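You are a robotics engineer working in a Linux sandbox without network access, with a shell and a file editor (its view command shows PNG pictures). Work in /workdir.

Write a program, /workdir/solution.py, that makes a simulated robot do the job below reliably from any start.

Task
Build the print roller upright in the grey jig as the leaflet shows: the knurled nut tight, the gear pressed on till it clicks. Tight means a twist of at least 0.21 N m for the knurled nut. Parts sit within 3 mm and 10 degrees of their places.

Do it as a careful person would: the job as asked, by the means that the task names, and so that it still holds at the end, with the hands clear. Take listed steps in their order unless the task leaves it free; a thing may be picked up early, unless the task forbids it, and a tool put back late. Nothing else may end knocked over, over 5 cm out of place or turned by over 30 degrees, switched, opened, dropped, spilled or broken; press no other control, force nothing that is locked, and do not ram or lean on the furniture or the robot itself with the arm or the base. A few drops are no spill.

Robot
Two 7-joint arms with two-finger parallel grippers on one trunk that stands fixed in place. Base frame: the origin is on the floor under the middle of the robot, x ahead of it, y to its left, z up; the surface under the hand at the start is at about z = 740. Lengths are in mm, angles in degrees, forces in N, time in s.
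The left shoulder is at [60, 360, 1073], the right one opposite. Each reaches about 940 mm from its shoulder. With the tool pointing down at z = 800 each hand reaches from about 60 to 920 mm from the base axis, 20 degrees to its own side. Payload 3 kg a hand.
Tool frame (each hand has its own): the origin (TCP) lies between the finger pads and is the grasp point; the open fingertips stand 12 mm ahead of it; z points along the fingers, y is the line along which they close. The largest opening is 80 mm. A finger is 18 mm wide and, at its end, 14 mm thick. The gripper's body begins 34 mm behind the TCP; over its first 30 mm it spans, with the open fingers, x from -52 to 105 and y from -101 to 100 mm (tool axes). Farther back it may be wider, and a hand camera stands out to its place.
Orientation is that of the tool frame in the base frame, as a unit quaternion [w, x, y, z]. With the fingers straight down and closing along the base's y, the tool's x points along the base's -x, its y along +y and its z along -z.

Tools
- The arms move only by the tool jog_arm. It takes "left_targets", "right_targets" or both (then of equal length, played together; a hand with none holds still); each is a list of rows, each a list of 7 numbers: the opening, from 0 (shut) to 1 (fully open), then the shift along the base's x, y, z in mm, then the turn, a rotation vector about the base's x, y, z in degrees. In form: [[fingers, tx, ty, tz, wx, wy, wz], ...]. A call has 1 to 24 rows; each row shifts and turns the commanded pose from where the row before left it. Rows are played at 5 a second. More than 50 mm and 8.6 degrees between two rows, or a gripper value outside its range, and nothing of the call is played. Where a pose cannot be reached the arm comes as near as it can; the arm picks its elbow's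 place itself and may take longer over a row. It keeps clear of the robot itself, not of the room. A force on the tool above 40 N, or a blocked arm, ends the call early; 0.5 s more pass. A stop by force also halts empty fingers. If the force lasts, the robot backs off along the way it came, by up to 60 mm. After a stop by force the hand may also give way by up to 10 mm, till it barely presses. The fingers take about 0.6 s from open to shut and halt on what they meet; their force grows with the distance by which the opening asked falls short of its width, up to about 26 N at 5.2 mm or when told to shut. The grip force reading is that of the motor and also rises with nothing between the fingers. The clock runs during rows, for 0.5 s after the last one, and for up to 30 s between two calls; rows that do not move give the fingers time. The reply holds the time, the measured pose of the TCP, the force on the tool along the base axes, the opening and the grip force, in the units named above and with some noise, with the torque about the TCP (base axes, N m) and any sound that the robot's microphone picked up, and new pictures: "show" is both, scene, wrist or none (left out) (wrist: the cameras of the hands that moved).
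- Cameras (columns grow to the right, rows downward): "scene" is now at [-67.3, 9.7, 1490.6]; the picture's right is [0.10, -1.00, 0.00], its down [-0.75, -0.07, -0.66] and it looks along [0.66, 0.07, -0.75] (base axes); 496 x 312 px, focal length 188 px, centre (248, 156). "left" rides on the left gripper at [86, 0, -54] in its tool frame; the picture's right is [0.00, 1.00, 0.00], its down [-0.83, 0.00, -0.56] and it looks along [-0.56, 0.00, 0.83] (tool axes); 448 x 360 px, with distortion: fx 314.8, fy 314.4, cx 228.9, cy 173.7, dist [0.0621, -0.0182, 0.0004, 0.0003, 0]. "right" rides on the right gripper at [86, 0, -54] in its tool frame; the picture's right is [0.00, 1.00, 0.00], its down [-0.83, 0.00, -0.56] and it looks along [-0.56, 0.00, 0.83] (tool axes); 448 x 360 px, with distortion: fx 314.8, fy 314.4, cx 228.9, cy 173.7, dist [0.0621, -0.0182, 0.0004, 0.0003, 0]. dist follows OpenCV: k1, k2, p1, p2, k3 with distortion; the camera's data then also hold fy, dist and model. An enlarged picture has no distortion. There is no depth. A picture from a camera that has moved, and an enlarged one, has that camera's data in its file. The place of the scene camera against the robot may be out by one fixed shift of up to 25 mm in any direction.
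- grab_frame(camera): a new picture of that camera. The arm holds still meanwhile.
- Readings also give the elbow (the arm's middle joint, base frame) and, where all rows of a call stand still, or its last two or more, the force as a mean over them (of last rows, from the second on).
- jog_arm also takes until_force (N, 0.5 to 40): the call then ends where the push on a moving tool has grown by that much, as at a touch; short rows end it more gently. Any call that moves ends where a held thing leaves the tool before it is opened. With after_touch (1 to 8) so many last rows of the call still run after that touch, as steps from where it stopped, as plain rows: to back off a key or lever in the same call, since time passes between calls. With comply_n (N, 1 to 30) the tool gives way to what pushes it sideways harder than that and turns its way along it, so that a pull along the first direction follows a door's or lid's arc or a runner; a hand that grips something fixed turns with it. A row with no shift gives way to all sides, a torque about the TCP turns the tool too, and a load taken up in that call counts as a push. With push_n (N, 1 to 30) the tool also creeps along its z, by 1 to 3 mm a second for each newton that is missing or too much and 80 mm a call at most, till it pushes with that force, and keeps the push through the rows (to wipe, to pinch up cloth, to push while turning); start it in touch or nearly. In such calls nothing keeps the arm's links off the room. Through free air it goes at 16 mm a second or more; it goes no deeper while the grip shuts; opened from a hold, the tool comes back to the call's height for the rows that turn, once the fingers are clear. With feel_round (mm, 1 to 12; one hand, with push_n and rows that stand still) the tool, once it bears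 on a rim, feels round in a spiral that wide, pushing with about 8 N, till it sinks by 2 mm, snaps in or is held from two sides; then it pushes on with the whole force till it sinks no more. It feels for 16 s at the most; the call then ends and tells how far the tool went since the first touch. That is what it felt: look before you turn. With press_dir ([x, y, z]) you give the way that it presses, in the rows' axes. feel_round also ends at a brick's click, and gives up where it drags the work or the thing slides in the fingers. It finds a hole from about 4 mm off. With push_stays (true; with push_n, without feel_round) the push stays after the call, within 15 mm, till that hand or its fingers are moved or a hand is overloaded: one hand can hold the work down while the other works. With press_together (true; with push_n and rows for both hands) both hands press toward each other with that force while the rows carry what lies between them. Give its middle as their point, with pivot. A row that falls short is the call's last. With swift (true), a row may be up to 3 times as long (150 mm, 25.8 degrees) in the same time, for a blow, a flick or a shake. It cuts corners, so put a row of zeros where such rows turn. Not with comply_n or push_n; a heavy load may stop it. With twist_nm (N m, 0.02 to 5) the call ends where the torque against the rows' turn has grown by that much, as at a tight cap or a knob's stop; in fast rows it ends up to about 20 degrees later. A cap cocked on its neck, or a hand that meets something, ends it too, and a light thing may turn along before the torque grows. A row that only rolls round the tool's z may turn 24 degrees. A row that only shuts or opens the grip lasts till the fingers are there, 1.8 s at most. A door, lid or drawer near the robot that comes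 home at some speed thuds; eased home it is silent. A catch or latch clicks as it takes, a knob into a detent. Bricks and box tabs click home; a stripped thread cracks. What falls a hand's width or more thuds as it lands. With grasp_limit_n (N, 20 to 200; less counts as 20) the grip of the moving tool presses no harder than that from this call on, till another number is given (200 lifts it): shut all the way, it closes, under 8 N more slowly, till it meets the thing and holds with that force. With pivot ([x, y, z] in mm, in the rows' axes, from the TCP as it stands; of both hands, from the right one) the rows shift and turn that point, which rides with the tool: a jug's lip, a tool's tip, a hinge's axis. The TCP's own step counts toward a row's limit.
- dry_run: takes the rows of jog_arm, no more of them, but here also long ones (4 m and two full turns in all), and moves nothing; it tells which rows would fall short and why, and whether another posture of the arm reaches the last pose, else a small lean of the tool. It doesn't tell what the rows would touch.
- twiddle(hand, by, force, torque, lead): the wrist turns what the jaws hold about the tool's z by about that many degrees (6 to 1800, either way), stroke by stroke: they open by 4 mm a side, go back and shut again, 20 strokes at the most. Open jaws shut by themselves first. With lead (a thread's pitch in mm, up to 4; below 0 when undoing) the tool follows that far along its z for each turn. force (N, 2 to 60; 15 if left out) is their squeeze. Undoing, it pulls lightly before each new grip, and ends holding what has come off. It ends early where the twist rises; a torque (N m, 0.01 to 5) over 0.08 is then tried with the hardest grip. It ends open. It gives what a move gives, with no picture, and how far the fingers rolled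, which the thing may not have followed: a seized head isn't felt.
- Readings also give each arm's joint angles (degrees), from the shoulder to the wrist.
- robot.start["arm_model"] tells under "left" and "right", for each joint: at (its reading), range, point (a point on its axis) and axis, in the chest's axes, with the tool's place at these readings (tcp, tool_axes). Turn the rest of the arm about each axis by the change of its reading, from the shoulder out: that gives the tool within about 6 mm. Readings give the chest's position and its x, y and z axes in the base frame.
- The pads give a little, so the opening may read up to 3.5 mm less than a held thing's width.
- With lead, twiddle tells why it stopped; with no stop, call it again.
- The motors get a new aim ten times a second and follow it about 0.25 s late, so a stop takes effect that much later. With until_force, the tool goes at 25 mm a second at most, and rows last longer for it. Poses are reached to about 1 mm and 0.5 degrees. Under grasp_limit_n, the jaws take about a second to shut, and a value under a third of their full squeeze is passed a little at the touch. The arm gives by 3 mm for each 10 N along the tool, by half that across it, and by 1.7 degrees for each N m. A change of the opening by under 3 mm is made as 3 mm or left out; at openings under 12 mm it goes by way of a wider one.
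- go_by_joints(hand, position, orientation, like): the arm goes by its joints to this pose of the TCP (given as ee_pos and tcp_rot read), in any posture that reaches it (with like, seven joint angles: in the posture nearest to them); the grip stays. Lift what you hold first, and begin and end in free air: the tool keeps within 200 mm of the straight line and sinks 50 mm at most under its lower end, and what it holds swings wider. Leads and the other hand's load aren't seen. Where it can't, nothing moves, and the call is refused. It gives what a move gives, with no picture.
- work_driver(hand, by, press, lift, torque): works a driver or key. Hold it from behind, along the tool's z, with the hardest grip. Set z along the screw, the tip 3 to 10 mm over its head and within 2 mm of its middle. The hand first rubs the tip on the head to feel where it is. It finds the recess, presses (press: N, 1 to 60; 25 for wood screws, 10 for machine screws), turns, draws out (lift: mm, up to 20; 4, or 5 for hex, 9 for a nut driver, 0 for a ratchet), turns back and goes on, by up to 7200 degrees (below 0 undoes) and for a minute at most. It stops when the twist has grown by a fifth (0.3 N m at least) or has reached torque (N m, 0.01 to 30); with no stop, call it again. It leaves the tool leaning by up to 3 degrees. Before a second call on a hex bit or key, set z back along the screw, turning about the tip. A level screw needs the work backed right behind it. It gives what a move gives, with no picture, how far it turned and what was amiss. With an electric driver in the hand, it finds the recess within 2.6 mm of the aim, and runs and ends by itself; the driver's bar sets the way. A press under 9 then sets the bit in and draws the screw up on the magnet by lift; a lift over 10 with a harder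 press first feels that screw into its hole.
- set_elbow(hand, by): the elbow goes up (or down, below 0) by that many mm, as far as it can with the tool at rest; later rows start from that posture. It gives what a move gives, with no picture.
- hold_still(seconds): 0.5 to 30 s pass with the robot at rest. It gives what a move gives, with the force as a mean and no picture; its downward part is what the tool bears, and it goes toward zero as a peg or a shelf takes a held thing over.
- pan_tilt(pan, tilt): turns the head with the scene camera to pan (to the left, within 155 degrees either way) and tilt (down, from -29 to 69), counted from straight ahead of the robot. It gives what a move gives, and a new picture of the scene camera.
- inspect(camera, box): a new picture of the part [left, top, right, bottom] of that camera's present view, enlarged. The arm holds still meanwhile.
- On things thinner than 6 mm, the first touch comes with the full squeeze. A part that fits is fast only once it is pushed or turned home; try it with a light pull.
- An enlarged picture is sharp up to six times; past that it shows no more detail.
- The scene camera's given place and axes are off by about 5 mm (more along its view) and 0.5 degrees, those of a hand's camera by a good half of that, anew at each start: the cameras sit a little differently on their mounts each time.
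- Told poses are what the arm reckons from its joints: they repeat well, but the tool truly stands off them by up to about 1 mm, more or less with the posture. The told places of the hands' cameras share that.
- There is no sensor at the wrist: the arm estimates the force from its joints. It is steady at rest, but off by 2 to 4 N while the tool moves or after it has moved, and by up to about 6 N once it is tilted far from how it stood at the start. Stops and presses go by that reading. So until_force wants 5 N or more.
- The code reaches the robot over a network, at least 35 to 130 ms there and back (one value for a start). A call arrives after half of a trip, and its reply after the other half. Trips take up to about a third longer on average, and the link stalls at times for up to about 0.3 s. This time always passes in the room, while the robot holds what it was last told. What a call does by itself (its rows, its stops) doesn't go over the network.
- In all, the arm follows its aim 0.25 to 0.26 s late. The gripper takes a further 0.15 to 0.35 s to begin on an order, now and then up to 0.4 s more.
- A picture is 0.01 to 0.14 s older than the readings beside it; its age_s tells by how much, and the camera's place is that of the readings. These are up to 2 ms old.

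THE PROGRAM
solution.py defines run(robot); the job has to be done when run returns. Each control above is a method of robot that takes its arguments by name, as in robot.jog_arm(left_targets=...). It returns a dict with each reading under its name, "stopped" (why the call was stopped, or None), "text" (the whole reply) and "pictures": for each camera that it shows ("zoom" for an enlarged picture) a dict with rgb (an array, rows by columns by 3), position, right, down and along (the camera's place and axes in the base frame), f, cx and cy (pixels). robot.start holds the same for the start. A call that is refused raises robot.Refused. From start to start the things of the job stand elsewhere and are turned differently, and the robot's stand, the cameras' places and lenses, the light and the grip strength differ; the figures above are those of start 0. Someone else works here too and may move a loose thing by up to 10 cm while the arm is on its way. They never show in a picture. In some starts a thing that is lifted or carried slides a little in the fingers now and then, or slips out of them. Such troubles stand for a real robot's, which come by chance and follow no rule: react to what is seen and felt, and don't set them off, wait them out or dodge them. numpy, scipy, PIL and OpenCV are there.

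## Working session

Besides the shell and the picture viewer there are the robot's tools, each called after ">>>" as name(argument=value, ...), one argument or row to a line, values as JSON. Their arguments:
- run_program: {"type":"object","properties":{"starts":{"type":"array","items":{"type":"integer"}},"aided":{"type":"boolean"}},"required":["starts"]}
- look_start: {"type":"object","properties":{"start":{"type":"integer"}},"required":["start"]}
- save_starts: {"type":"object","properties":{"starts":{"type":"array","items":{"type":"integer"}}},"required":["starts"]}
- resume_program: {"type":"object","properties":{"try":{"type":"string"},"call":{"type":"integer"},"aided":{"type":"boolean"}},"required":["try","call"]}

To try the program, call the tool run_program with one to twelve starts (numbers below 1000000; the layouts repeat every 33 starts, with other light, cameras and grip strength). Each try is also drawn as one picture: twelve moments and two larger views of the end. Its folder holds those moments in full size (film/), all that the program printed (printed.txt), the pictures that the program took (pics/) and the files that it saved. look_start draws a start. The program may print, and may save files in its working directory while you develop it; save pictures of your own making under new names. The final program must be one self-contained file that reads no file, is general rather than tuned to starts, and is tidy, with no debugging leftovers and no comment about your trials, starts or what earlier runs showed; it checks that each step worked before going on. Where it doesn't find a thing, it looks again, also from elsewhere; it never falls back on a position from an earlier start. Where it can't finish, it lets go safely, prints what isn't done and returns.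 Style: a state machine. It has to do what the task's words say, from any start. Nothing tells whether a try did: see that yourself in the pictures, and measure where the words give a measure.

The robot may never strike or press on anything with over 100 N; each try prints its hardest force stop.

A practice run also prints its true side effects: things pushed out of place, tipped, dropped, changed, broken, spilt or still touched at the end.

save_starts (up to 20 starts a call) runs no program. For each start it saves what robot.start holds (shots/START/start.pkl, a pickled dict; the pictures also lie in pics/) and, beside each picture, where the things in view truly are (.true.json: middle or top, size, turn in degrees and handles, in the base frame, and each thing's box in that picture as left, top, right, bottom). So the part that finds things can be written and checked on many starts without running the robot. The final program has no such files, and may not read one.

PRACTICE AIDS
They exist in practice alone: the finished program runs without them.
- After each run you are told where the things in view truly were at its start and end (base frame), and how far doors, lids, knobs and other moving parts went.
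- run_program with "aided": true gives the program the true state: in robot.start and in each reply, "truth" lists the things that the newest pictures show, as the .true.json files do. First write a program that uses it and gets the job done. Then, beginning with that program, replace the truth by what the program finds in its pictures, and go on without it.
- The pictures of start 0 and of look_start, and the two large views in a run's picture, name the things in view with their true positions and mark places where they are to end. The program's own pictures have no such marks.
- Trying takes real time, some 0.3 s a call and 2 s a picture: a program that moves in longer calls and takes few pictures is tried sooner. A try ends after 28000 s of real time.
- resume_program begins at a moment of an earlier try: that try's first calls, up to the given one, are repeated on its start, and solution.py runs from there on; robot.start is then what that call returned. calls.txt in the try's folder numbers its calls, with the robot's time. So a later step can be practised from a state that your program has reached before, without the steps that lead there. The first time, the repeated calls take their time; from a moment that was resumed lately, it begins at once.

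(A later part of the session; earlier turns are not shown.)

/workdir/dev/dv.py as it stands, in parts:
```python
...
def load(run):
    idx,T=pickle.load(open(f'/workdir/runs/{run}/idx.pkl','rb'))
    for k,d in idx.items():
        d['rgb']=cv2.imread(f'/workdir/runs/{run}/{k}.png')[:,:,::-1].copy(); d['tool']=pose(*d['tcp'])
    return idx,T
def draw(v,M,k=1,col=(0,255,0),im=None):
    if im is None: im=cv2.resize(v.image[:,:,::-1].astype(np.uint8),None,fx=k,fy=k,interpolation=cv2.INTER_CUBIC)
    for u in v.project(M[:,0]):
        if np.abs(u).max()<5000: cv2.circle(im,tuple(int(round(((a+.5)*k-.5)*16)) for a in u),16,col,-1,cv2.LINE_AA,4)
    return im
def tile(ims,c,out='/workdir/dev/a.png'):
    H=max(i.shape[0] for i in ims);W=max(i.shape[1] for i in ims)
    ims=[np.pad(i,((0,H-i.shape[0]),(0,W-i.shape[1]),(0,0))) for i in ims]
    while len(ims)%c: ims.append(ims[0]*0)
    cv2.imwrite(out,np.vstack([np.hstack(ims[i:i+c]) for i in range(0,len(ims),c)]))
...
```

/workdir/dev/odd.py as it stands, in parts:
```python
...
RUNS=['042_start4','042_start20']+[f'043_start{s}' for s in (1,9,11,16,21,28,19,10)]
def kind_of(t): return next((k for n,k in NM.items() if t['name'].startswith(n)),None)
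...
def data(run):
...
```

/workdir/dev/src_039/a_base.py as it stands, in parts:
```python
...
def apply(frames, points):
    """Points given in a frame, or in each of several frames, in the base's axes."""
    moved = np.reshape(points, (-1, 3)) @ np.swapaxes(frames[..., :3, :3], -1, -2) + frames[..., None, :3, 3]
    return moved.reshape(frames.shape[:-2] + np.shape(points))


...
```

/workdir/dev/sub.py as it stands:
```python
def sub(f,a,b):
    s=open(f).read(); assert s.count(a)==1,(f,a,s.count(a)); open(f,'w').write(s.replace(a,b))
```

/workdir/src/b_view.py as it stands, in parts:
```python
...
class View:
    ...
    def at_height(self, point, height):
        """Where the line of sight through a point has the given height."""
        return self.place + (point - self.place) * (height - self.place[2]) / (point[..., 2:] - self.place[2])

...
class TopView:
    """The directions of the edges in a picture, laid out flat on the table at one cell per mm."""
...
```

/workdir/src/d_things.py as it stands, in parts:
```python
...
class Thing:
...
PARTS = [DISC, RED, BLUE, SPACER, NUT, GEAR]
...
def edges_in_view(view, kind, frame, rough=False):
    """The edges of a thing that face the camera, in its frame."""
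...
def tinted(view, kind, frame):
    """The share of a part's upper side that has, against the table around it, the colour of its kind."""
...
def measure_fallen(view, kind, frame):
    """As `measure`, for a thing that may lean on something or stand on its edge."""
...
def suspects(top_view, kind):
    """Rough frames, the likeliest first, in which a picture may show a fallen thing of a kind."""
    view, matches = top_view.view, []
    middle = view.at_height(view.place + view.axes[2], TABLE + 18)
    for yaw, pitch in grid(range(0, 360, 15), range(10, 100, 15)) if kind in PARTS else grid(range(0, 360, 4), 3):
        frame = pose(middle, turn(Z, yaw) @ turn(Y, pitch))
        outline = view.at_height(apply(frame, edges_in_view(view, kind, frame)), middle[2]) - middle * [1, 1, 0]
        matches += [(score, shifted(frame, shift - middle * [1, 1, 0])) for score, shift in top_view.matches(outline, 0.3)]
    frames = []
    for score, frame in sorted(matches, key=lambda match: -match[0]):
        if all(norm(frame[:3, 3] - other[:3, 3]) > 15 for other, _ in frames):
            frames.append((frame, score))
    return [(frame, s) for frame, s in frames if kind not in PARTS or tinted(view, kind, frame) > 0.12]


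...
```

```bash
cd /workdir && cat mk.sh && cat dev/wrap.py dev/odd.py dev/t7.py dev/fern.py dev/dv.py dev/sm.py dev/sub.py dev/x_drop.py && ls dev && ls
```

```text
#!/bin/bash
cd /workdir; cat src/*.py > solution.py; [ "$1" = final ] || cat dev/wrap.py >> solution.py; python -c "import ast;ast.parse(open('solution.py').read())"; wc -l solution.py


# ======== development logging
import time as _t
np.set_printoptions(precision=1, suppress=True, linewidth=200)
_NM={'bearer':DISC,'red print':RED,'blue print':BLUE,'white sp':SPACER,'knurled':NUT,'black dr':GEAR,'square sp':SPINDLE}
class _Rob:
    def __init__(s,r): s.r=r; s.start=r.start; s.Refused=r.Refused; s.n=0; s.t=0; s.truth=[]; s.log=open('log.txt','w'); s.pics={}
    def __getattr__(s,name):
        f=getattr(s.r,name)
        def g(**k):
            try: r=f(**k)
            except s.Refused as e: s.say('!! refused',name,e,{a:np.round(b,2) for a,b in k.items() if a in('position','like')}); raise
            s.n+=1; s.t=r.get('time_s',s.t)
            if r.get('truth') and r.get('pictures'): s.truth=r['truth']
            ex={a:b for a,b in r.items() if b and (a in('stopped','heard','fingers rolled','strokes') or 'reach' in a or 'short' in a)}
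            if ex: ex={a:str(b).replace('the force on the tool changed by as much as was asked','touch').split('; the commanded')[0] for a,b in ex.items()}
            if ex: s.say('   ',name,{a:b for a,b in k.items() if 'targets' not in a},ex,r.get('left_ee_pos'),r.get('left_contact_force'),r.get('left_wrist_torque'))
            return r
        return g
    def say(s,*a): print(f'{s.n} {s.t:.0f}s',*a,file=s.log,flush=True)
def _true(rob,kind,place):
    ts=[t for t in rob.truth if any(t['name'].startswith(n) and k is kind for n,k in _NM.items())]
    if ts:
        t=min(ts,key=lambda t:norm(t['centre']-place)); return f"true {t['centre']} yaw {wrap(t['yaw'],90)} tilt {t['tilt']}"
    return ''
def _fr(f): return f"{f[:3,3]} az{heading(f[:,0]):.1f} up{f[:3,2]*57.3}"
def _patch(cls,name,after):
    f=getattr(cls,name)
    def g(self,*a,**k):
        t0=_t.process_time()
        try: r=f(self,*a,**k)
        except Trouble as e: self.robot.say('!!',name,e); raise
        after(self,r,a,_t.process_time()-t0); return r
    g.__name__=name; setattr(cls,name,g)
_patch(Arm,'route',lambda s,r,a,t: setattr(s,'_r',r))
_patch(Arm,'travel',lambda s,r,a,t: s.robot.say('    travel',s.side,len(s._r),s.tool[:3,3],s.posture.astype(int),(s.posture-s._r[-1]).astype(int),f'{t:.1f}'))
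_patch(Arm,'feel',lambda s,r,a,t: s.robot.say('    feel',f'{r:.1f}',s.tool[:3,3]))
_patch(Arm,'grip',lambda s,r,a,t: s.robot.say('    grip',s.width,s.load.frame[:3,3]))
_patch(Job,'measure_load',lambda s,r,a,t: s.robot.say('  load',r,_last[-1][1],s.arm.load.frame[:3,3],_fr(s.arm.tool@s.arm.load.frame),_true(s.robot,s.arm.load.kind,s.arm.tool[:3,3])))
_patch(Job,'measure_spindle',lambda s,r,a,t: s.robot.say('  spindle',r,[l[1] for l in _last[-2:]],(_last[-2][0]-s.bench.jig)[:3,3],s.arm.load.frame[:3,3],_fr(s.arm.tool@s.arm.load.frame),_true(s.robot,s.arm.load.kind,s.arm.tool[:3,3])))
_patch(Job,'choose',lambda s,r,a,t: s.robot.say('choose',s.bench.built,r.__name__,s.plan and (s.plan.thing.kind.name,s.plan.arm.side,s.plan.purpose,round(float(s.plan.mark),1),_fr(s.plan.tool)),len(s.bench.things),f'{t:.1f}'))
_patch(Job,'approach',lambda s,r,a,t: s.robot.say('  approach',r.__name__,_shares[-1],_fr(s.plan.thing.frame),_true(s.robot,s.plan.thing.kind,s.plan.thing.place)))
_patch(Job,'survey',lambda s,r,a,t: s.robot.say('survey',_fr(s.bench.jig),_fr(s.bench.leaflet),[(t.kind.name[:3],t.place[:2].astype(int).tolist()) for t in s.bench.things],f'{t:.1f}'))
_patch(Job,'locate_socket',lambda s,r,a,t: s.robot.say('socket',_fr(s.bench.jig),_last[-1][1],s.left.mount[:3,3]))
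_patch(Job,'inspect',lambda s,r,a,t: s.robot.say('  inspect',s.bench.built,_fr(_last[-1][0]),_last[-1][1]))
_shares=[0]; _measure=measure
def measure(v,k,f):
    import sys
    r=_measure(v,k,f)
    if sys._getframe(1).f_code.co_name=='approach': _shares[:]=[round(float(r[1]),2)]
    return r
_last=[]; _settle=settle
def settle(*a,**k):
    f,s=_settle(*a,**k); _last[:]=_last[-3:]+[(f,round(float(s),2))]; return f,s
_V=View.__init__; _views=[]; _pics=[]
def _vi(self,picture,camera,**k):
    _V(self,picture,camera,**k)
    if not k and not any(picture is p for p in _pics):
        _pics.append(picture); _views.append((_R[0].n,dict(picture,rgb=cv2.imencode('.png',np.asarray(picture['rgb']))[1]),camera,_R[0].truth))
View.__init__=_vi; _R=[]
def run(robot):
    import pickle
    r=_Rob(robot); _R[:]=[r]
    try: Job(r).run()
    finally: pickle.dump(_views,open('views.pkl','wb'))
import sys; sys.path.insert(0,'/workdir/dev')
from dv import *
NM={'bearer':DISC,'red print':RED,'blue print':BLUE,'white sp':SPACER,'knurled':NUT,'black dr':GEAR,'square sp':SPINDLE}
RUNS=['042_start4','042_start20']+[f'043_start{s}' for s in (1,9,11,16,21,28,19,10)]
def kind_of(t): return next((k for n,k in NM.items() if t['name'].startswith(n)),None)
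def is_odd(t): return kind_of(t) and (5<t['tilt']<175 or t['foot_top_z'][0]>743)
def data(run):
    n0=[int(l.split()[0]) for l in open(f'/workdir/runs/{run}/log.txt') if 'DATA' in l][0]
    V=[v for v in views(run) if v.n>n0]
    wide=[v for v in V if v.pic.get('dist') is not None and v.place[2]>1050]
    rest=[v for v in V if v not in wide]
    for v in rest:
        ts=[t for t in v.truth if is_odd(t)]; v.zoom=v.pic.get('dist') is None
        if v.zoom: v.t=min(ts,key=lambda t:norm(v.project(np.array(t['centre']))-v.size/2),default=None)
        else:
            tool=pose(v.place,v.axes.T)@inv(CAMERA_MOUNT); v.t=min(ts,key=lambda t:norm((t['centre']-tool[:3,3])[:2]),default=None)
    return wide,[v for v in rest if v.t]
if __name__=='__main__':
    ims=[];sp=[]
    for r in RUNS[2:]:
        seen=set()
        for v in data(r)[1]:
            k=tuple(v.t['centre'])
            if v.zoom and k not in seen and (v.t['tilt']!=90 or kind_of(v.t) is SPINDLE):
                seen.add(k); im=cv2.resize(v.pic['rgb'][:,:,::-1],(200,160),interpolation=cv2.INTER_AREA)
                cv2.putText(im,f"{r[9:]} t{v.t['tilt']}",(2,12),0,0.45,(0,255,255)); (sp if kind_of(v.t) is SPINDLE else ims).append(im)
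    tile(ims+sp,7)
    last=None
    for v in views('043_start1'):
        for t in v.truth:
            if t['name']=='leaflet' and t['centre']!=last: last=t['centre']; print(v.n,last)
from odd import *
for r in RUNS[int(sys.argv[1]):int(sys.argv[2])]:
    wide,rest=data(r); res={}
    b=Bench(); V=views(r)[:6]; b.jig=next(f for v in V[::-1] for f in find(TopView(v),JIG)); b.leaflet=find_leaflet(V,b.jig)
    for v in wide:
        tv=TopView(v); C={}
        for t in v.truth:
            c=np.array(t['centre']); k=kind_of(t)
            if is_odd(t) and v.shows(c+grid((-30,30),(-30,30),0)).all():
                t0=time.time()
                if k not in C: C[k]=suspects(tv,k); dt=time.time()-t0
                L=[(f,s) for f,s in C[k] if not b.hides(v,f) and f[0,3]<b.jig[0,3]+200 and all(norm(v.at_height(f[:3,3],o['centre'][2])-o['centre'])>25 for o in v.truth if o is not t and kind_of(o))]
                hit=[(i,round(float(s),2),int(Thing(k,f).tilt)) for i,(f,s) in enumerate(L) if norm(v.at_height(f[:3,3],c[2])-c)<9]
                res.setdefault((k.name,t['tilt'],tuple(c//10)),[]).append((*(hit[0] if hit else [None]),len(L)))
    for k,x in res.items(): print(r[9:],k[:2],*x)
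import sys; sys.path.insert(0,'/workdir/dev')
from dv import *
def data():
    out=[]
    for s in (0,9,13,27,21,5):
        for v in views(f'040_start{s}'):
            if v.pic.get('dist') is not None: continue
            ts=[t for t in v.truth if 'print ring' in t['name']]
            t=min(ts,key=lambda t:norm(v.project(np.array(t['centre']))-v.size/2)); k=RED if 'red' in t['name'] else BLUE
            v.fingers_hide=False
            f,sh=measure(v,k,pose(np.array(t['centre'])+10*Z,turn(Z,t['yaw'])))
            out.append((v,k,f,sh))
    return out
if __name__=='__main__':
    P=[]
    for v,k,f,sh in data():
        eye=apply(inv(f),v.place); a0=0 if k is RED else 45
        a=heading(eye)-wrap(heading(eye)-a0,90)
        g=grid(-span(10,0.1)-10,span(12,0.1))
        ang=np.radians(a)+g[:,1]/25.9
        pts=np.stack([25.9*np.cos(ang),25.9*np.sin(ang),g[:,0]],-1).reshape(201,-1,3)
        P.append(v.sample(v.project(apply(f,pts)))); print(round(sh,2),end=' ')
    m=np.mean([p/np.median(p)*170 for p in P],0)
    tile([p[:,:,::-1].clip(0,255).astype(np.uint8) for p in P[:19]+[m]],5)
import glob,pickle,json,sys,os,time
for f in sorted(glob.glob('/workdir/src/*.py')): exec(compile(open(f).read(),f,'exec'),globals())
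np.set_printoptions(precision=2,suppress=True,linewidth=200)
def load(run):
    idx,T=pickle.load(open(f'/workdir/runs/{run}/idx.pkl','rb'))
    for k,d in idx.items():
        d['rgb']=cv2.imread(f'/workdir/runs/{run}/{k}.png')[:,:,::-1].copy(); d['tool']=pose(*d['tcp'])
    return idx,T
def draw(v,M,k=1,col=(0,255,0),im=None):
    if im is None: im=cv2.resize(v.image[:,:,::-1].astype(np.uint8),None,fx=k,fy=k,interpolation=cv2.INTER_CUBIC)
    for u in v.project(M[:,0]):
        if np.abs(u).max()<5000: cv2.circle(im,tuple(int(round(((a+.5)*k-.5)*16)) for a in u),16,col,-1,cv2.LINE_AA,4)
    return im
def tile(ims,c,out='/workdir/dev/a.png'):
    H=max(i.shape[0] for i in ims);W=max(i.shape[1] for i in ims)
    ims=[np.pad(i,((0,H-i.shape[0]),(0,W-i.shape[1]),(0,0))) for i in ims]
    while len(ims)%c: ims.append(ims[0]*0)
    cv2.imwrite(out,np.vstack([np.hstack(ims[i:i+c]) for i in range(0,len(ims),c)]))
def q2m(q): return Rotation.from_quat([q[1],q[2],q[3],q[0]]).as_matrix()
R15=['014_start0','014_start19']+[f'015_start{s}' for s in (1,2,4,5,6,8,11,13,16,25,27,31)]
R25=[f'025_start{s}' for s in (33,36,40,42,43,45)]
def views(run):
    V=pickle.load(open(f'/workdir/runs/{run}/views.pkl','rb')); out=[]
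    if 'rgb' in V[0][1]:
        for n,p,cam,truth in V:
            p=dict(p,rgb=cv2.imdecode(p['rgb'],1)); v=View(p,cam); v.n=n; v.truth=truth; v.pic=p; out.append(v)
        return out
    fs=[f for f in sorted(glob.glob(f'/workdir/runs/{run}/pics/*.png')) if not os.path.basename(f).startswith('000')]
    if len(V)>len(fs): V=[v for v,w in zip(V,V[1:]+[None]) if not (w and w[1].get('dist') is None and v[1].get('dist') is not None)]
    assert len(fs)==len(V),(len(fs),len(V))
    for f,(n,p,cam,truth) in zip(fs,V):
        p=dict(p,rgb=cv2.imread(f)[:,:,::-1].copy()); v=View(p,cam); v.n=n; v.truth=truth; v.pic=p; v.file=f; out.append(v)
    return out
# short summary of runs: sm.py 037
import sys,glob,re,collections
for d in sorted(sum((glob.glob(f'/workdir/runs/{a}_start*') for a in sys.argv[1:]),[]),key=lambda d:int(d.split('start')[1])):
    L=open(d+'/log.txt').read().splitlines()
    ap=[float(m.group(1)) for l in L if (m:=re.search(r'approach (?:pick|slide) ([\d.]+)',l))]
    ld=[float(m.group(1)) for l in L if (m:=re.search(r'load \w+ ([\d.]+)',l))]
    ins=[(l.split()[3],l.split()[-1]) for l in L if ' inspect ' in l and '!!' not in l and float(l.split()[-1])<0.85]
    sp=[m.group(1) for l in L if (m:=re.search(r'spindle \w+ (\[.*?\])',l))]
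    print(d.split('/')[-1],L[-1].split()[:2],'ap',sorted(ap)[:2],'ld',sorted(ld)[:2],'sp',*sp,'ins',' '.join(':'.join(i) for i in ins),'touch',sum('touch' in l for l in L),'rechoose',sum('approach choose' in l for l in L),'tw',sum('twiddle' in l for l in L),sum('twist_nm' in l for l in L),'heard',[m.group(1) for l in L if (m:=re.search(r"'heard': '(.*?)'",l))])
    for l in L:
        if '!!' in l: print('     ',l[:170])
def sub(f,a,b):
    s=open(f).read(); assert s.count(a)==1,(f,a,s.count(a)); open(f,'w').write(s.replace(a,b))

def run(robot):
    import pickle
    r=_Rob(robot); _R[:]=[r]
    try:
        j=Job(r); j.prepare(); j.survey(); b=j.bench; L=j.left
        rng=np.random.default_rng(int(b.jig[0,3]*1000))
        parts=[t for t in b.things if t.kind in PARTS]; rng.shuffle(parts)
        spots=[apply(b.jig,p) for p in ((-49,rng.uniform(-30,30),-35),(rng.uniform(-30,30),-rng.uniform(25,50),-20))]+[apply(b.cradle,(-60,-25,5))]
        done=[]; n=0
        for t in parts:
            t=min(b.of_kind(t.kind),key=lambda o:norm(o.place-t.place),default=None)
            if t is None or any(norm((t.place-d)[:2])<70 for d in done): continue
            try:
                edge=n%3==0
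                tools=np.array([over(t,a,-32 if edge else 15,lift=0.5) for a in range(0,360,15)])
                j.plan=j.choice(t,L,tools,0,opening_for(t.kind),'set aside',b.solids([t]))
                if j.plan.mark<-8: continue
                if j.approach()!=j.pick: continue
                j.pick()
                if edge:
                    L.load.frame=nudged(L.load.frame,(0,0,0,180,0,0)); j.set_aside(); done.append(b.things[-1].place)
                else:
                    if spots and rng.random()<0.7: s=spots.pop(0)
                    else:
                        o=min((o for o in b.things if o.kind in PARTS and o.tilt<5 and all(norm((o.place-d)[:2])>80 for d in done)),key=lambda o:norm(o.place[:2]-(520,120)))
                        s=o.place+turn(Z,rng.uniform(0,360))@X*(o.kind.width/2+0.2*t.kind.width)+Z*o.kind.height
                    tools=np.array([pose(s+Z*35,lean(a,sl)) for a in range(0,360,15) for sl in (0,15)])
                    m=L.rate(tools,opening_for(t.kind),b.solids())
                    if m.max()<-20: j.set_aside(); continue
                    j.go(L,shifted(tools[m.argmax()],Z*HOVER)); L.feel(tools[m.argmax()]); L.set_fingers(opening_for(t.kind)); L.rise(L.tool[2,3]+HOVER); L.set_fingers(OPEN)
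                    b.things.append(Thing(t.kind,pose(s+5*Z))); done.append(s)
                n+=1
                if n==7: break
            except (Trouble,r.Refused) as e: r.say(e); L.load=None; L.rise(850); L.set_fingers(OPEN)
        try:
            j.plan=j.to_mount(b.of_kind(SPINDLE)[0])
            if j.plan.mark>-40 and j.approach()==j.pick:
                j.pick(); p=apply(b.jig,(rng.uniform(-150,0),rng.uniform(-30,100),130))
                tools=np.array([pose(p,lean(a,sl)) for a in range(-60,60,10) for sl in (10,40,60)])
                m=L.rate(tools,30,b.solids(),lift=0)+rng.uniform(0,3,len(tools))
                j.go(L,tools[m.argmax()]); L.set_fingers(OPEN); L.rise(1000)
        except (Trouble,r.Refused) as e: r.say(e); L.load=None; L.rise(850); L.set_fingers(OPEN)
        r.say('DATA'); odd={}
        for st in j.STATIONS:
            if j.look_down_at(st):
                v=View(L.picture,L.camera(),fingers_hide=True)
                for t in list(r.truth):
                    c=np.array(t['centre'])
                    if any(t['name'].startswith(n) for n in list(_NM)) and (5<t['tilt']<175 or t['foot_top_z'][0]>743) and v.shows(c+grid((-40,40),(-40,40),0)).all() and odd.setdefault(tuple(c//8),[c,0])[1]<2:
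                        odd[tuple(c//8)][1]+=1; L.look_closely(c,110 if 'spindle' in t['name'] else 50)
        for c,_ in odd.values():
            tools=np.array([pose(c+Z*78,lean(a,sl)) for a in range(0,360,30) for sl in (-35,0,28,55)])
            m=L.rate(tools,OPEN,b.solids(),lift=0)+rng.uniform(0,3,len(tools))
            try: j.go(L,tools[m.argmax()]); L.look()
            except (Trouble,r.Refused) as e: r.say(e)
    finally: pickle.dump(_views,open('views.pkl','wb'))
a.png
b.png
cal1.py
cal2.py
cal3.py
cal4.py
cal5.py
cal6.py
cal7.py
d1.py
d2.py
d3.py
d4.py
d5.py
d6.py
d7.py
d8.py
d9.py
ds.py
dv.py
fern.py
fit0.py
g_job_v1.py
kin.py
leaf0.png
lib0.py
lib1.py
m0.npy
m0.png
m1.png
m2.png
mont.py
mounts.pkl
o0.txt
o1.txt
odd.py
off.py
reach.py
shifts.pkl
sm.py
src_039
src_old
stitch.py
sub.py
t1.py
t2.py
t3.py
t4.py
t5.py
t6.py
t7.py
tab.py
wrap.py
x1.py
x2.py
x_drop.py
x_fern.py
x_side.py
dev
mk.sh
pics
runs
shots
solution.py
src
start0
```

View /workdir/dev/leaf0.png

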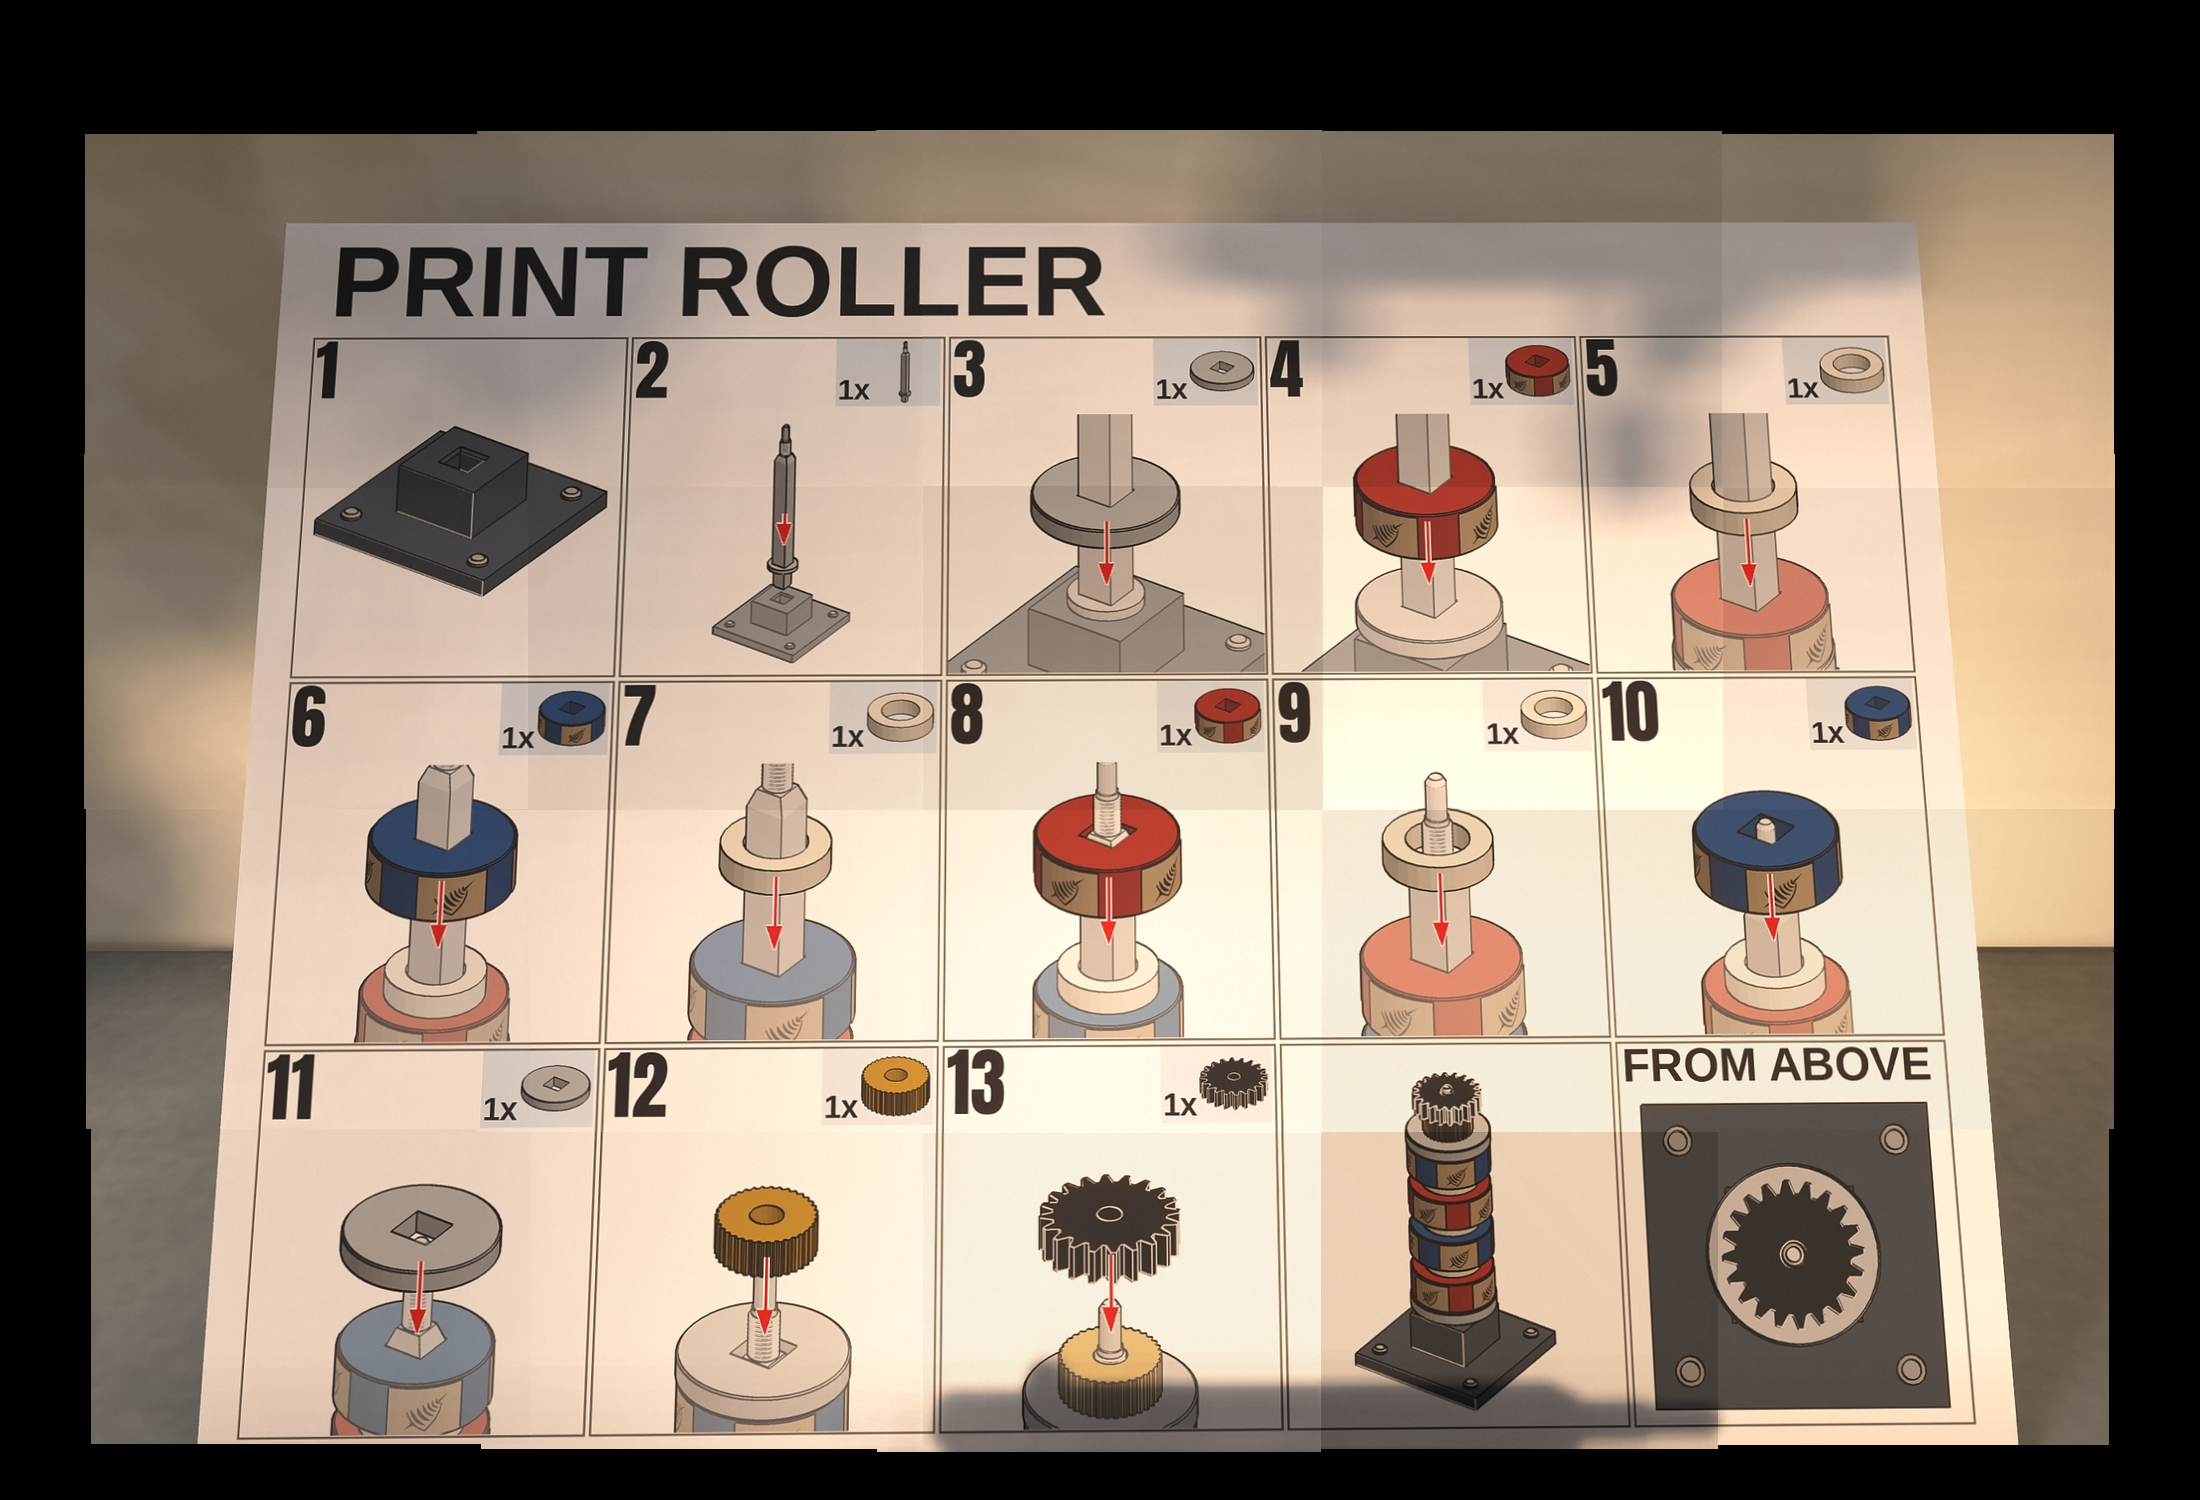

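```bash
cd /workdir && python dev/odd.py; ls runs/039_start27 runs/039_start27/film | head -40; du -sh runs; df -h . | tail -1
```

```text
6 [732.0, 467.0, 873.0]
161 [732.0, 474.0, 873.0]
runs/039_start27:
calls.txt
film
film.png
log.txt
pics
printed.txt
solution.py
views.pkl

runs/039_start27/film:
00_0s.png
01_28s.png
02_84s.png
03_109s.png
04_159s.png
05_198s.png
06_281s.png
07_352s.png
08_488s.png
09_608s.png
10_869s.png
11_917s.png
1.5G	runs
/dev/vda        252G  3.0G   79G   4% /
```

View /workdir/dev/a.png

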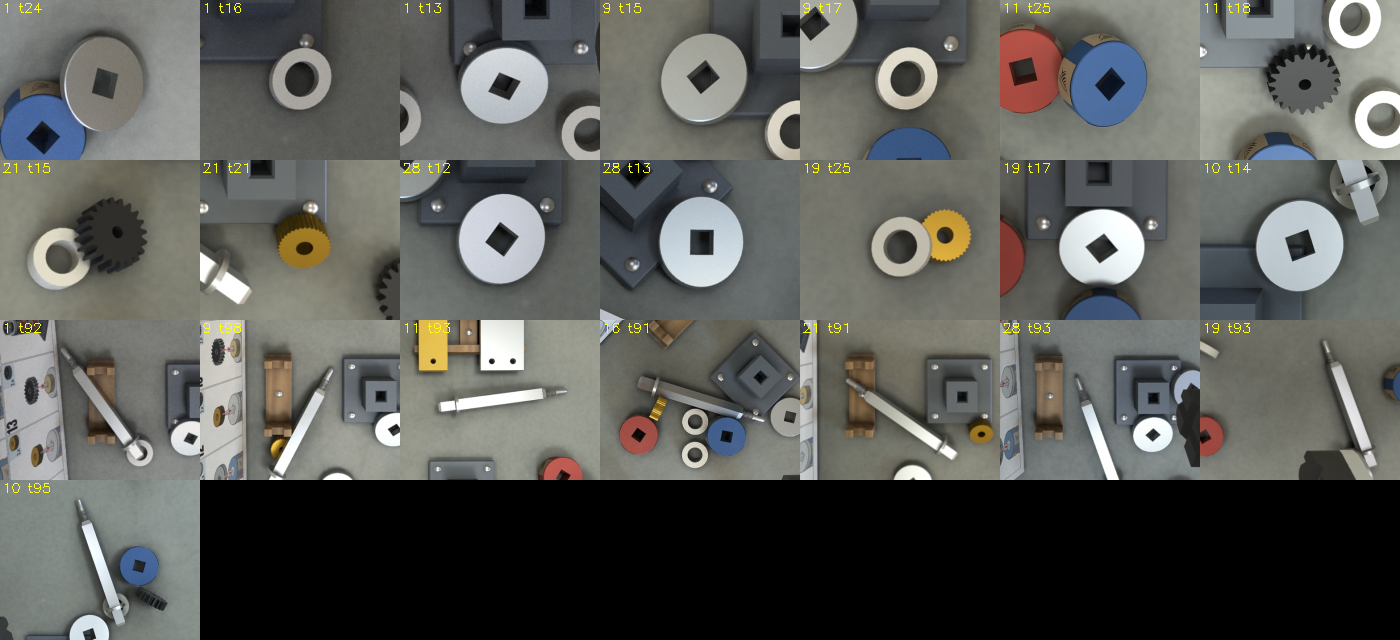

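```bash
cd /workdir && python - <<'E'
import sys; sys.path.insert(0,'dev')
from sub import sub
sub('src/d_things.py','apply(frame, edges_in_view(view, kind, frame)), middle[2])','apply(frame, edges_in_view(view, kind, frame, rough=True)), middle[2])')
E
cd dev; (python t7.py 0 5 > o0.txt 2>&1 & python t7.py 5 10 > o1.txt 2>&1; wait); cat o0.txt o1.txt
```

```text
4 ('bearer disc', 90) (21, 0.35, 55, 38) (34, 0.32, 55, 39) (None, 27)
4 ('white spacer', 90) (12, 0.36, 85, 32)
4 ('white spacer', 90) (None, 32) (2, 0.47, 85, 22)
4 ('blue ring', 90) (0, 0.4, 85, 1)
4 ('spindle', 90) (0, 0.54, 3, 4) (0, 0.46, 3, 2)
4 ('bearer disc', 48) (8, 0.47, 55, 33) (11, 0.43, 55, 38)
20 ('gear', 90) (6, 0.43, 40, 37) (2, 0.44, 70, 36)
20 ('white spacer', 14) (0, 0.83, 9, 39) (0, 0.73, 9, 17)
20 ('red ring', 90) (0, 0.39, 70, 1) (0, 0.43, 85, 1)
20 ('white spacer', 90) (3, 0.52, 85, 37) (1, 0.56, 85, 16)
20 ('spindle', 90) (0, 0.52, 3, 7) (0, 0.48, 3, 9)
1 ('bearer disc', 24) (0, 0.53, 9, 38) (0, 0.5, 40, 43) (1, 0.57, 9, 30)
1 ('blue ring', 90) (0, 0.46, 85, 1)
1 ('knurled nut', 90) (0, 0.44, 70, 1) (0, 0.43, 85, 1)
1 ('white spacer', 16) (0, 0.76, 10, 19)
1 ('spindle', 92) (0, 0.53, 3, 2) (0, 0.47, 3, 2)
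1 ('bearer disc', 13) (0, 0.63, 25, 32) (0, 0.74, 9, 30)
9 ('gear', 90) (0, 0.53, 85, 34)
9 ('red ring', 90) (None, 2)
9 ('red ring', 90) (0, 0.4, 54, 2) (0, 0.44, 85, 1) (1, 0.35, 55, 3)
9 ('bearer disc', 15) (0, 0.69, 9, 27) (0, 0.7, 9, 38)
9 ('white spacer', 17) (0, 0.79, 9, 23)
9 ('spindle', 98) (0, 0.41, 3, 10) (0, 0.41, 3, 4)
11 ('red ring', 90) (0, 0.45, 85, 1) (0, 0.6, 70, 2)
11 ('bearer disc', 90) (1, 0.44, 85, 43) (16, 0.37, 85, 30)
11 ('blue ring', 25) (0, 0.62, 9, 1) (0, 0.5, 9, 2)
11 ('white spacer', 14) (0, 0.78, 9, 28)
11 ('spindle', 93) (0, 0.44, 3, 7)
11 ('knurled nut', 90) (0, 0.47, 85, 2) (1, 0.34, 70, 2)
11 ('gear', 18) (0, 0.62, 39, 23) (5, 0.42, 40, 15)
16 ('spindle', 91) (1, 0.4, 3, 3) (0, 0.32, 3, 2) (0, 0.34, 3, 4)
16 ('red ring', 90) (0, 0.46, 85, 2)
16 ('knurled nut', 90) (0, 0.52, 85, 1) (1, 0.36, 85, 3)
16 ('blue ring', 90) (0, 0.37, 70, 2) (0, 0.47, 85, 1)
16 ('gear', 90) (0, 0.57, 85, 31) (0, 0.39, 85, 13)
21 ('red ring', 90) (0, 0.47, 85, 1)
21 ('red ring', 90) (0, 0.38, 85, 1) (0, 0.41, 85, 1)
21 ('bearer disc', 90) (None, 36)
21 ('gear', 15) (0, 0.62, 39, 29) (1, 0.58, 40, 14) (0, 0.56, 40, 24)
21 ('spindle', 91) (0, 0.45, 3, 6) (0, 0.55, 3, 10)
21 ('knurled nut', 21) (0, 0.67, 39, 2) (0, 0.71, 9, 2)
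28 ('red ring', 90) (0, 0.39, 85, 1) (0, 0.44, 85, 3) (1, 0.4, 55, 2)
28 ('gear', 90) (3, 0.47, 85, 34) (16, 0.35, 85, 22)
28 ('bearer disc', 13) (0, 0.7, 10, 31) (0, 0.62, 25, 37) (0, 0.75, 10, 36)
28 ('bearer disc', 12) (0, 0.72, 9, 31)
28 ('spindle', 93) (1, 0.41, 3, 5) (0, 0.56, 3, 3)
19 ('spindle', 93) (0, 0.36, 3, 5) (0, 0.52, 3, 3)
19 ('white spacer', 90) (7, 0.48, 85, 52)
19 ('white spacer', 25) (0, 0.79, 9, 22) (0, 0.61, 40, 31)
19 ('bearer disc', 90) (1, 0.44, 85, 27) (8, 0.44, 85, 36)
19 ('bearer disc', 17) (0, 0.67, 25, 49) (0, 0.67, 9, 35)
10 ('bearer disc', 90) (6, 0.45, 85, 41) (None, 30)
10 ('knurled nut', 90) (0, 0.51, 85, 1) (1, 0.32, 85, 2)
10 ('white spacer', 90) (0, 0.6, 85, 52) (1, 0.51, 85, 23)
10 ('red ring', 90) (0, 0.46, 85, 1) (0, 0.37, 70, 2)
10 ('spindle', 95) (0, 0.43, 3, 3)
10 ('bearer disc', 14) (0, 0.72, 9, 50) (0, 0.63, 25, 31)
10 ('gear', 90) (2, 0.51, 85, 25) (7, 0.39, 55, 15)
```

```bash
cd /workdir/dev && cat > t8.py <<'E'
# cache: for each zoom view of an odd thing the suspect frame from the wide view
from odd import *
out=[]
for r in RUNS[int(sys.argv[1]):int(sys.argv[2])]:
    wide,rest=data(r); C={}
    for i,v in enumerate(rest):
        if not v.zoom: continue
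        w=min(wide,key=lambda w:norm(w.place-v.place)+abs(w.n-v.n)*0.01); k=kind_of(v.t); c=np.array(v.t['centre'])
        if norm(w.place-v.place)>2: continue
        if (w.n,k) not in C: C[w.n,k]=suspects(TopView(w),k)
        hit=[f for f,s in C[w.n,k] if norm(w.at_height(f[:3,3],c[2])-c)<14]
        out.append((r,i,hit[0] if hit else None))
pickle.dump(out,open(f'sus{sys.argv[1]}.pkl','wb'))
E
(python t8.py 0 5 & python t8.py 5 10; wait)
cat > t9.py <<'E'
from odd import *
S=pickle.load(open('sus0.pkl','rb'))+pickle.load(open('sus5.pkl','rb'))
D={}; ims=[]; res={}
sel=sys.argv[1]
for r,i,f0 in S:
    if r not in D: D={r:data(r)[1]}
    v=D[r][i]; k=kind_of(v.t); c=np.array(v.t['centre'])
    if f0 is None or not eval(sel): continue
    t0=time.time(); f,s=measure_fallen(v,k,f0); dt=time.time()-t0
    tl=Thing(k,f).tilt if k in PARTS else np.degrees(np.arccos(f[2,0]))
    print(r[9:],k.name[:8],v.t['tilt'],f'-> {min(tl,180-tl) if k in PARTS else tl:.0f} s{s:.2f}',(f[:3,3]-c).round(0).astype(int),f'tint {tinted(v,k,f):.2f}' if k in PARTS else '')
    im=cv2.resize(draw(v,apply(f,edges_in_view(v,k,f)),im=draw(v,apply(f0,edges_in_view(v,k,f0)),col=(0,0,255))),(280,225),interpolation=cv2.INTER_AREA); cv2.putText(im,f'{r[9:]} {s:.2f}',(2,12),0,0.45,(0,255,255)); ims.append(im)
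print(dt); tile(ims,6)
E
python t9.py "k in (RED,BLUE)"
```

```text
4 blue rin 90 -> 88 s0.79 [-2  0 -9] tint 0.48
20 red ring 90 -> 90 s0.97 [ 2 -1 -4] tint 0.65
20 red ring 90 -> 90 s0.91 [ -2  -1 -19] tint 0.27
1 blue rin 90 -> 89 s0.80 [ -3   0 -15] tint 0.46
9 red ring 90 -> 89 s0.83 [ -3   5 -19] tint 0.48
9 red ring 90 -> 41 s0.42 [-2 -3  6] tint 0.50
9 red ring 90 -> 89 s0.83 [ -2   5 -11] tint 0.44
11 red ring 90 -> 89 s0.81 [  7  -9 -18] tint 0.42
11 blue rin 25 -> 25 s0.90 [ 2 -2  0] tint 1.00
11 red ring 90 -> 90 s0.96 [ 0 -3 -3] tint 0.75
16 red ring 90 -> 90 s0.89 [-1  1 -2] tint 0.42
16 blue rin 90 -> 90 s0.86 [ -4   6 -17] tint 0.35
21 red ring 90 -> 89 s0.84 [  1   4 -19] tint 0.35
21 red ring 90 -> 88 s0.91 [  2   4 -15] tint 0.31
21 red ring 90 -> 90 s0.86 [ -6   6 -17] tint 0.29
28 red ring 90 -> 90 s0.90 [-1  1 -3] tint 0.46
10 red ring 90 -> 89 s0.95 [  1   5 -20] tint 0.29
0.10864138603210449
```

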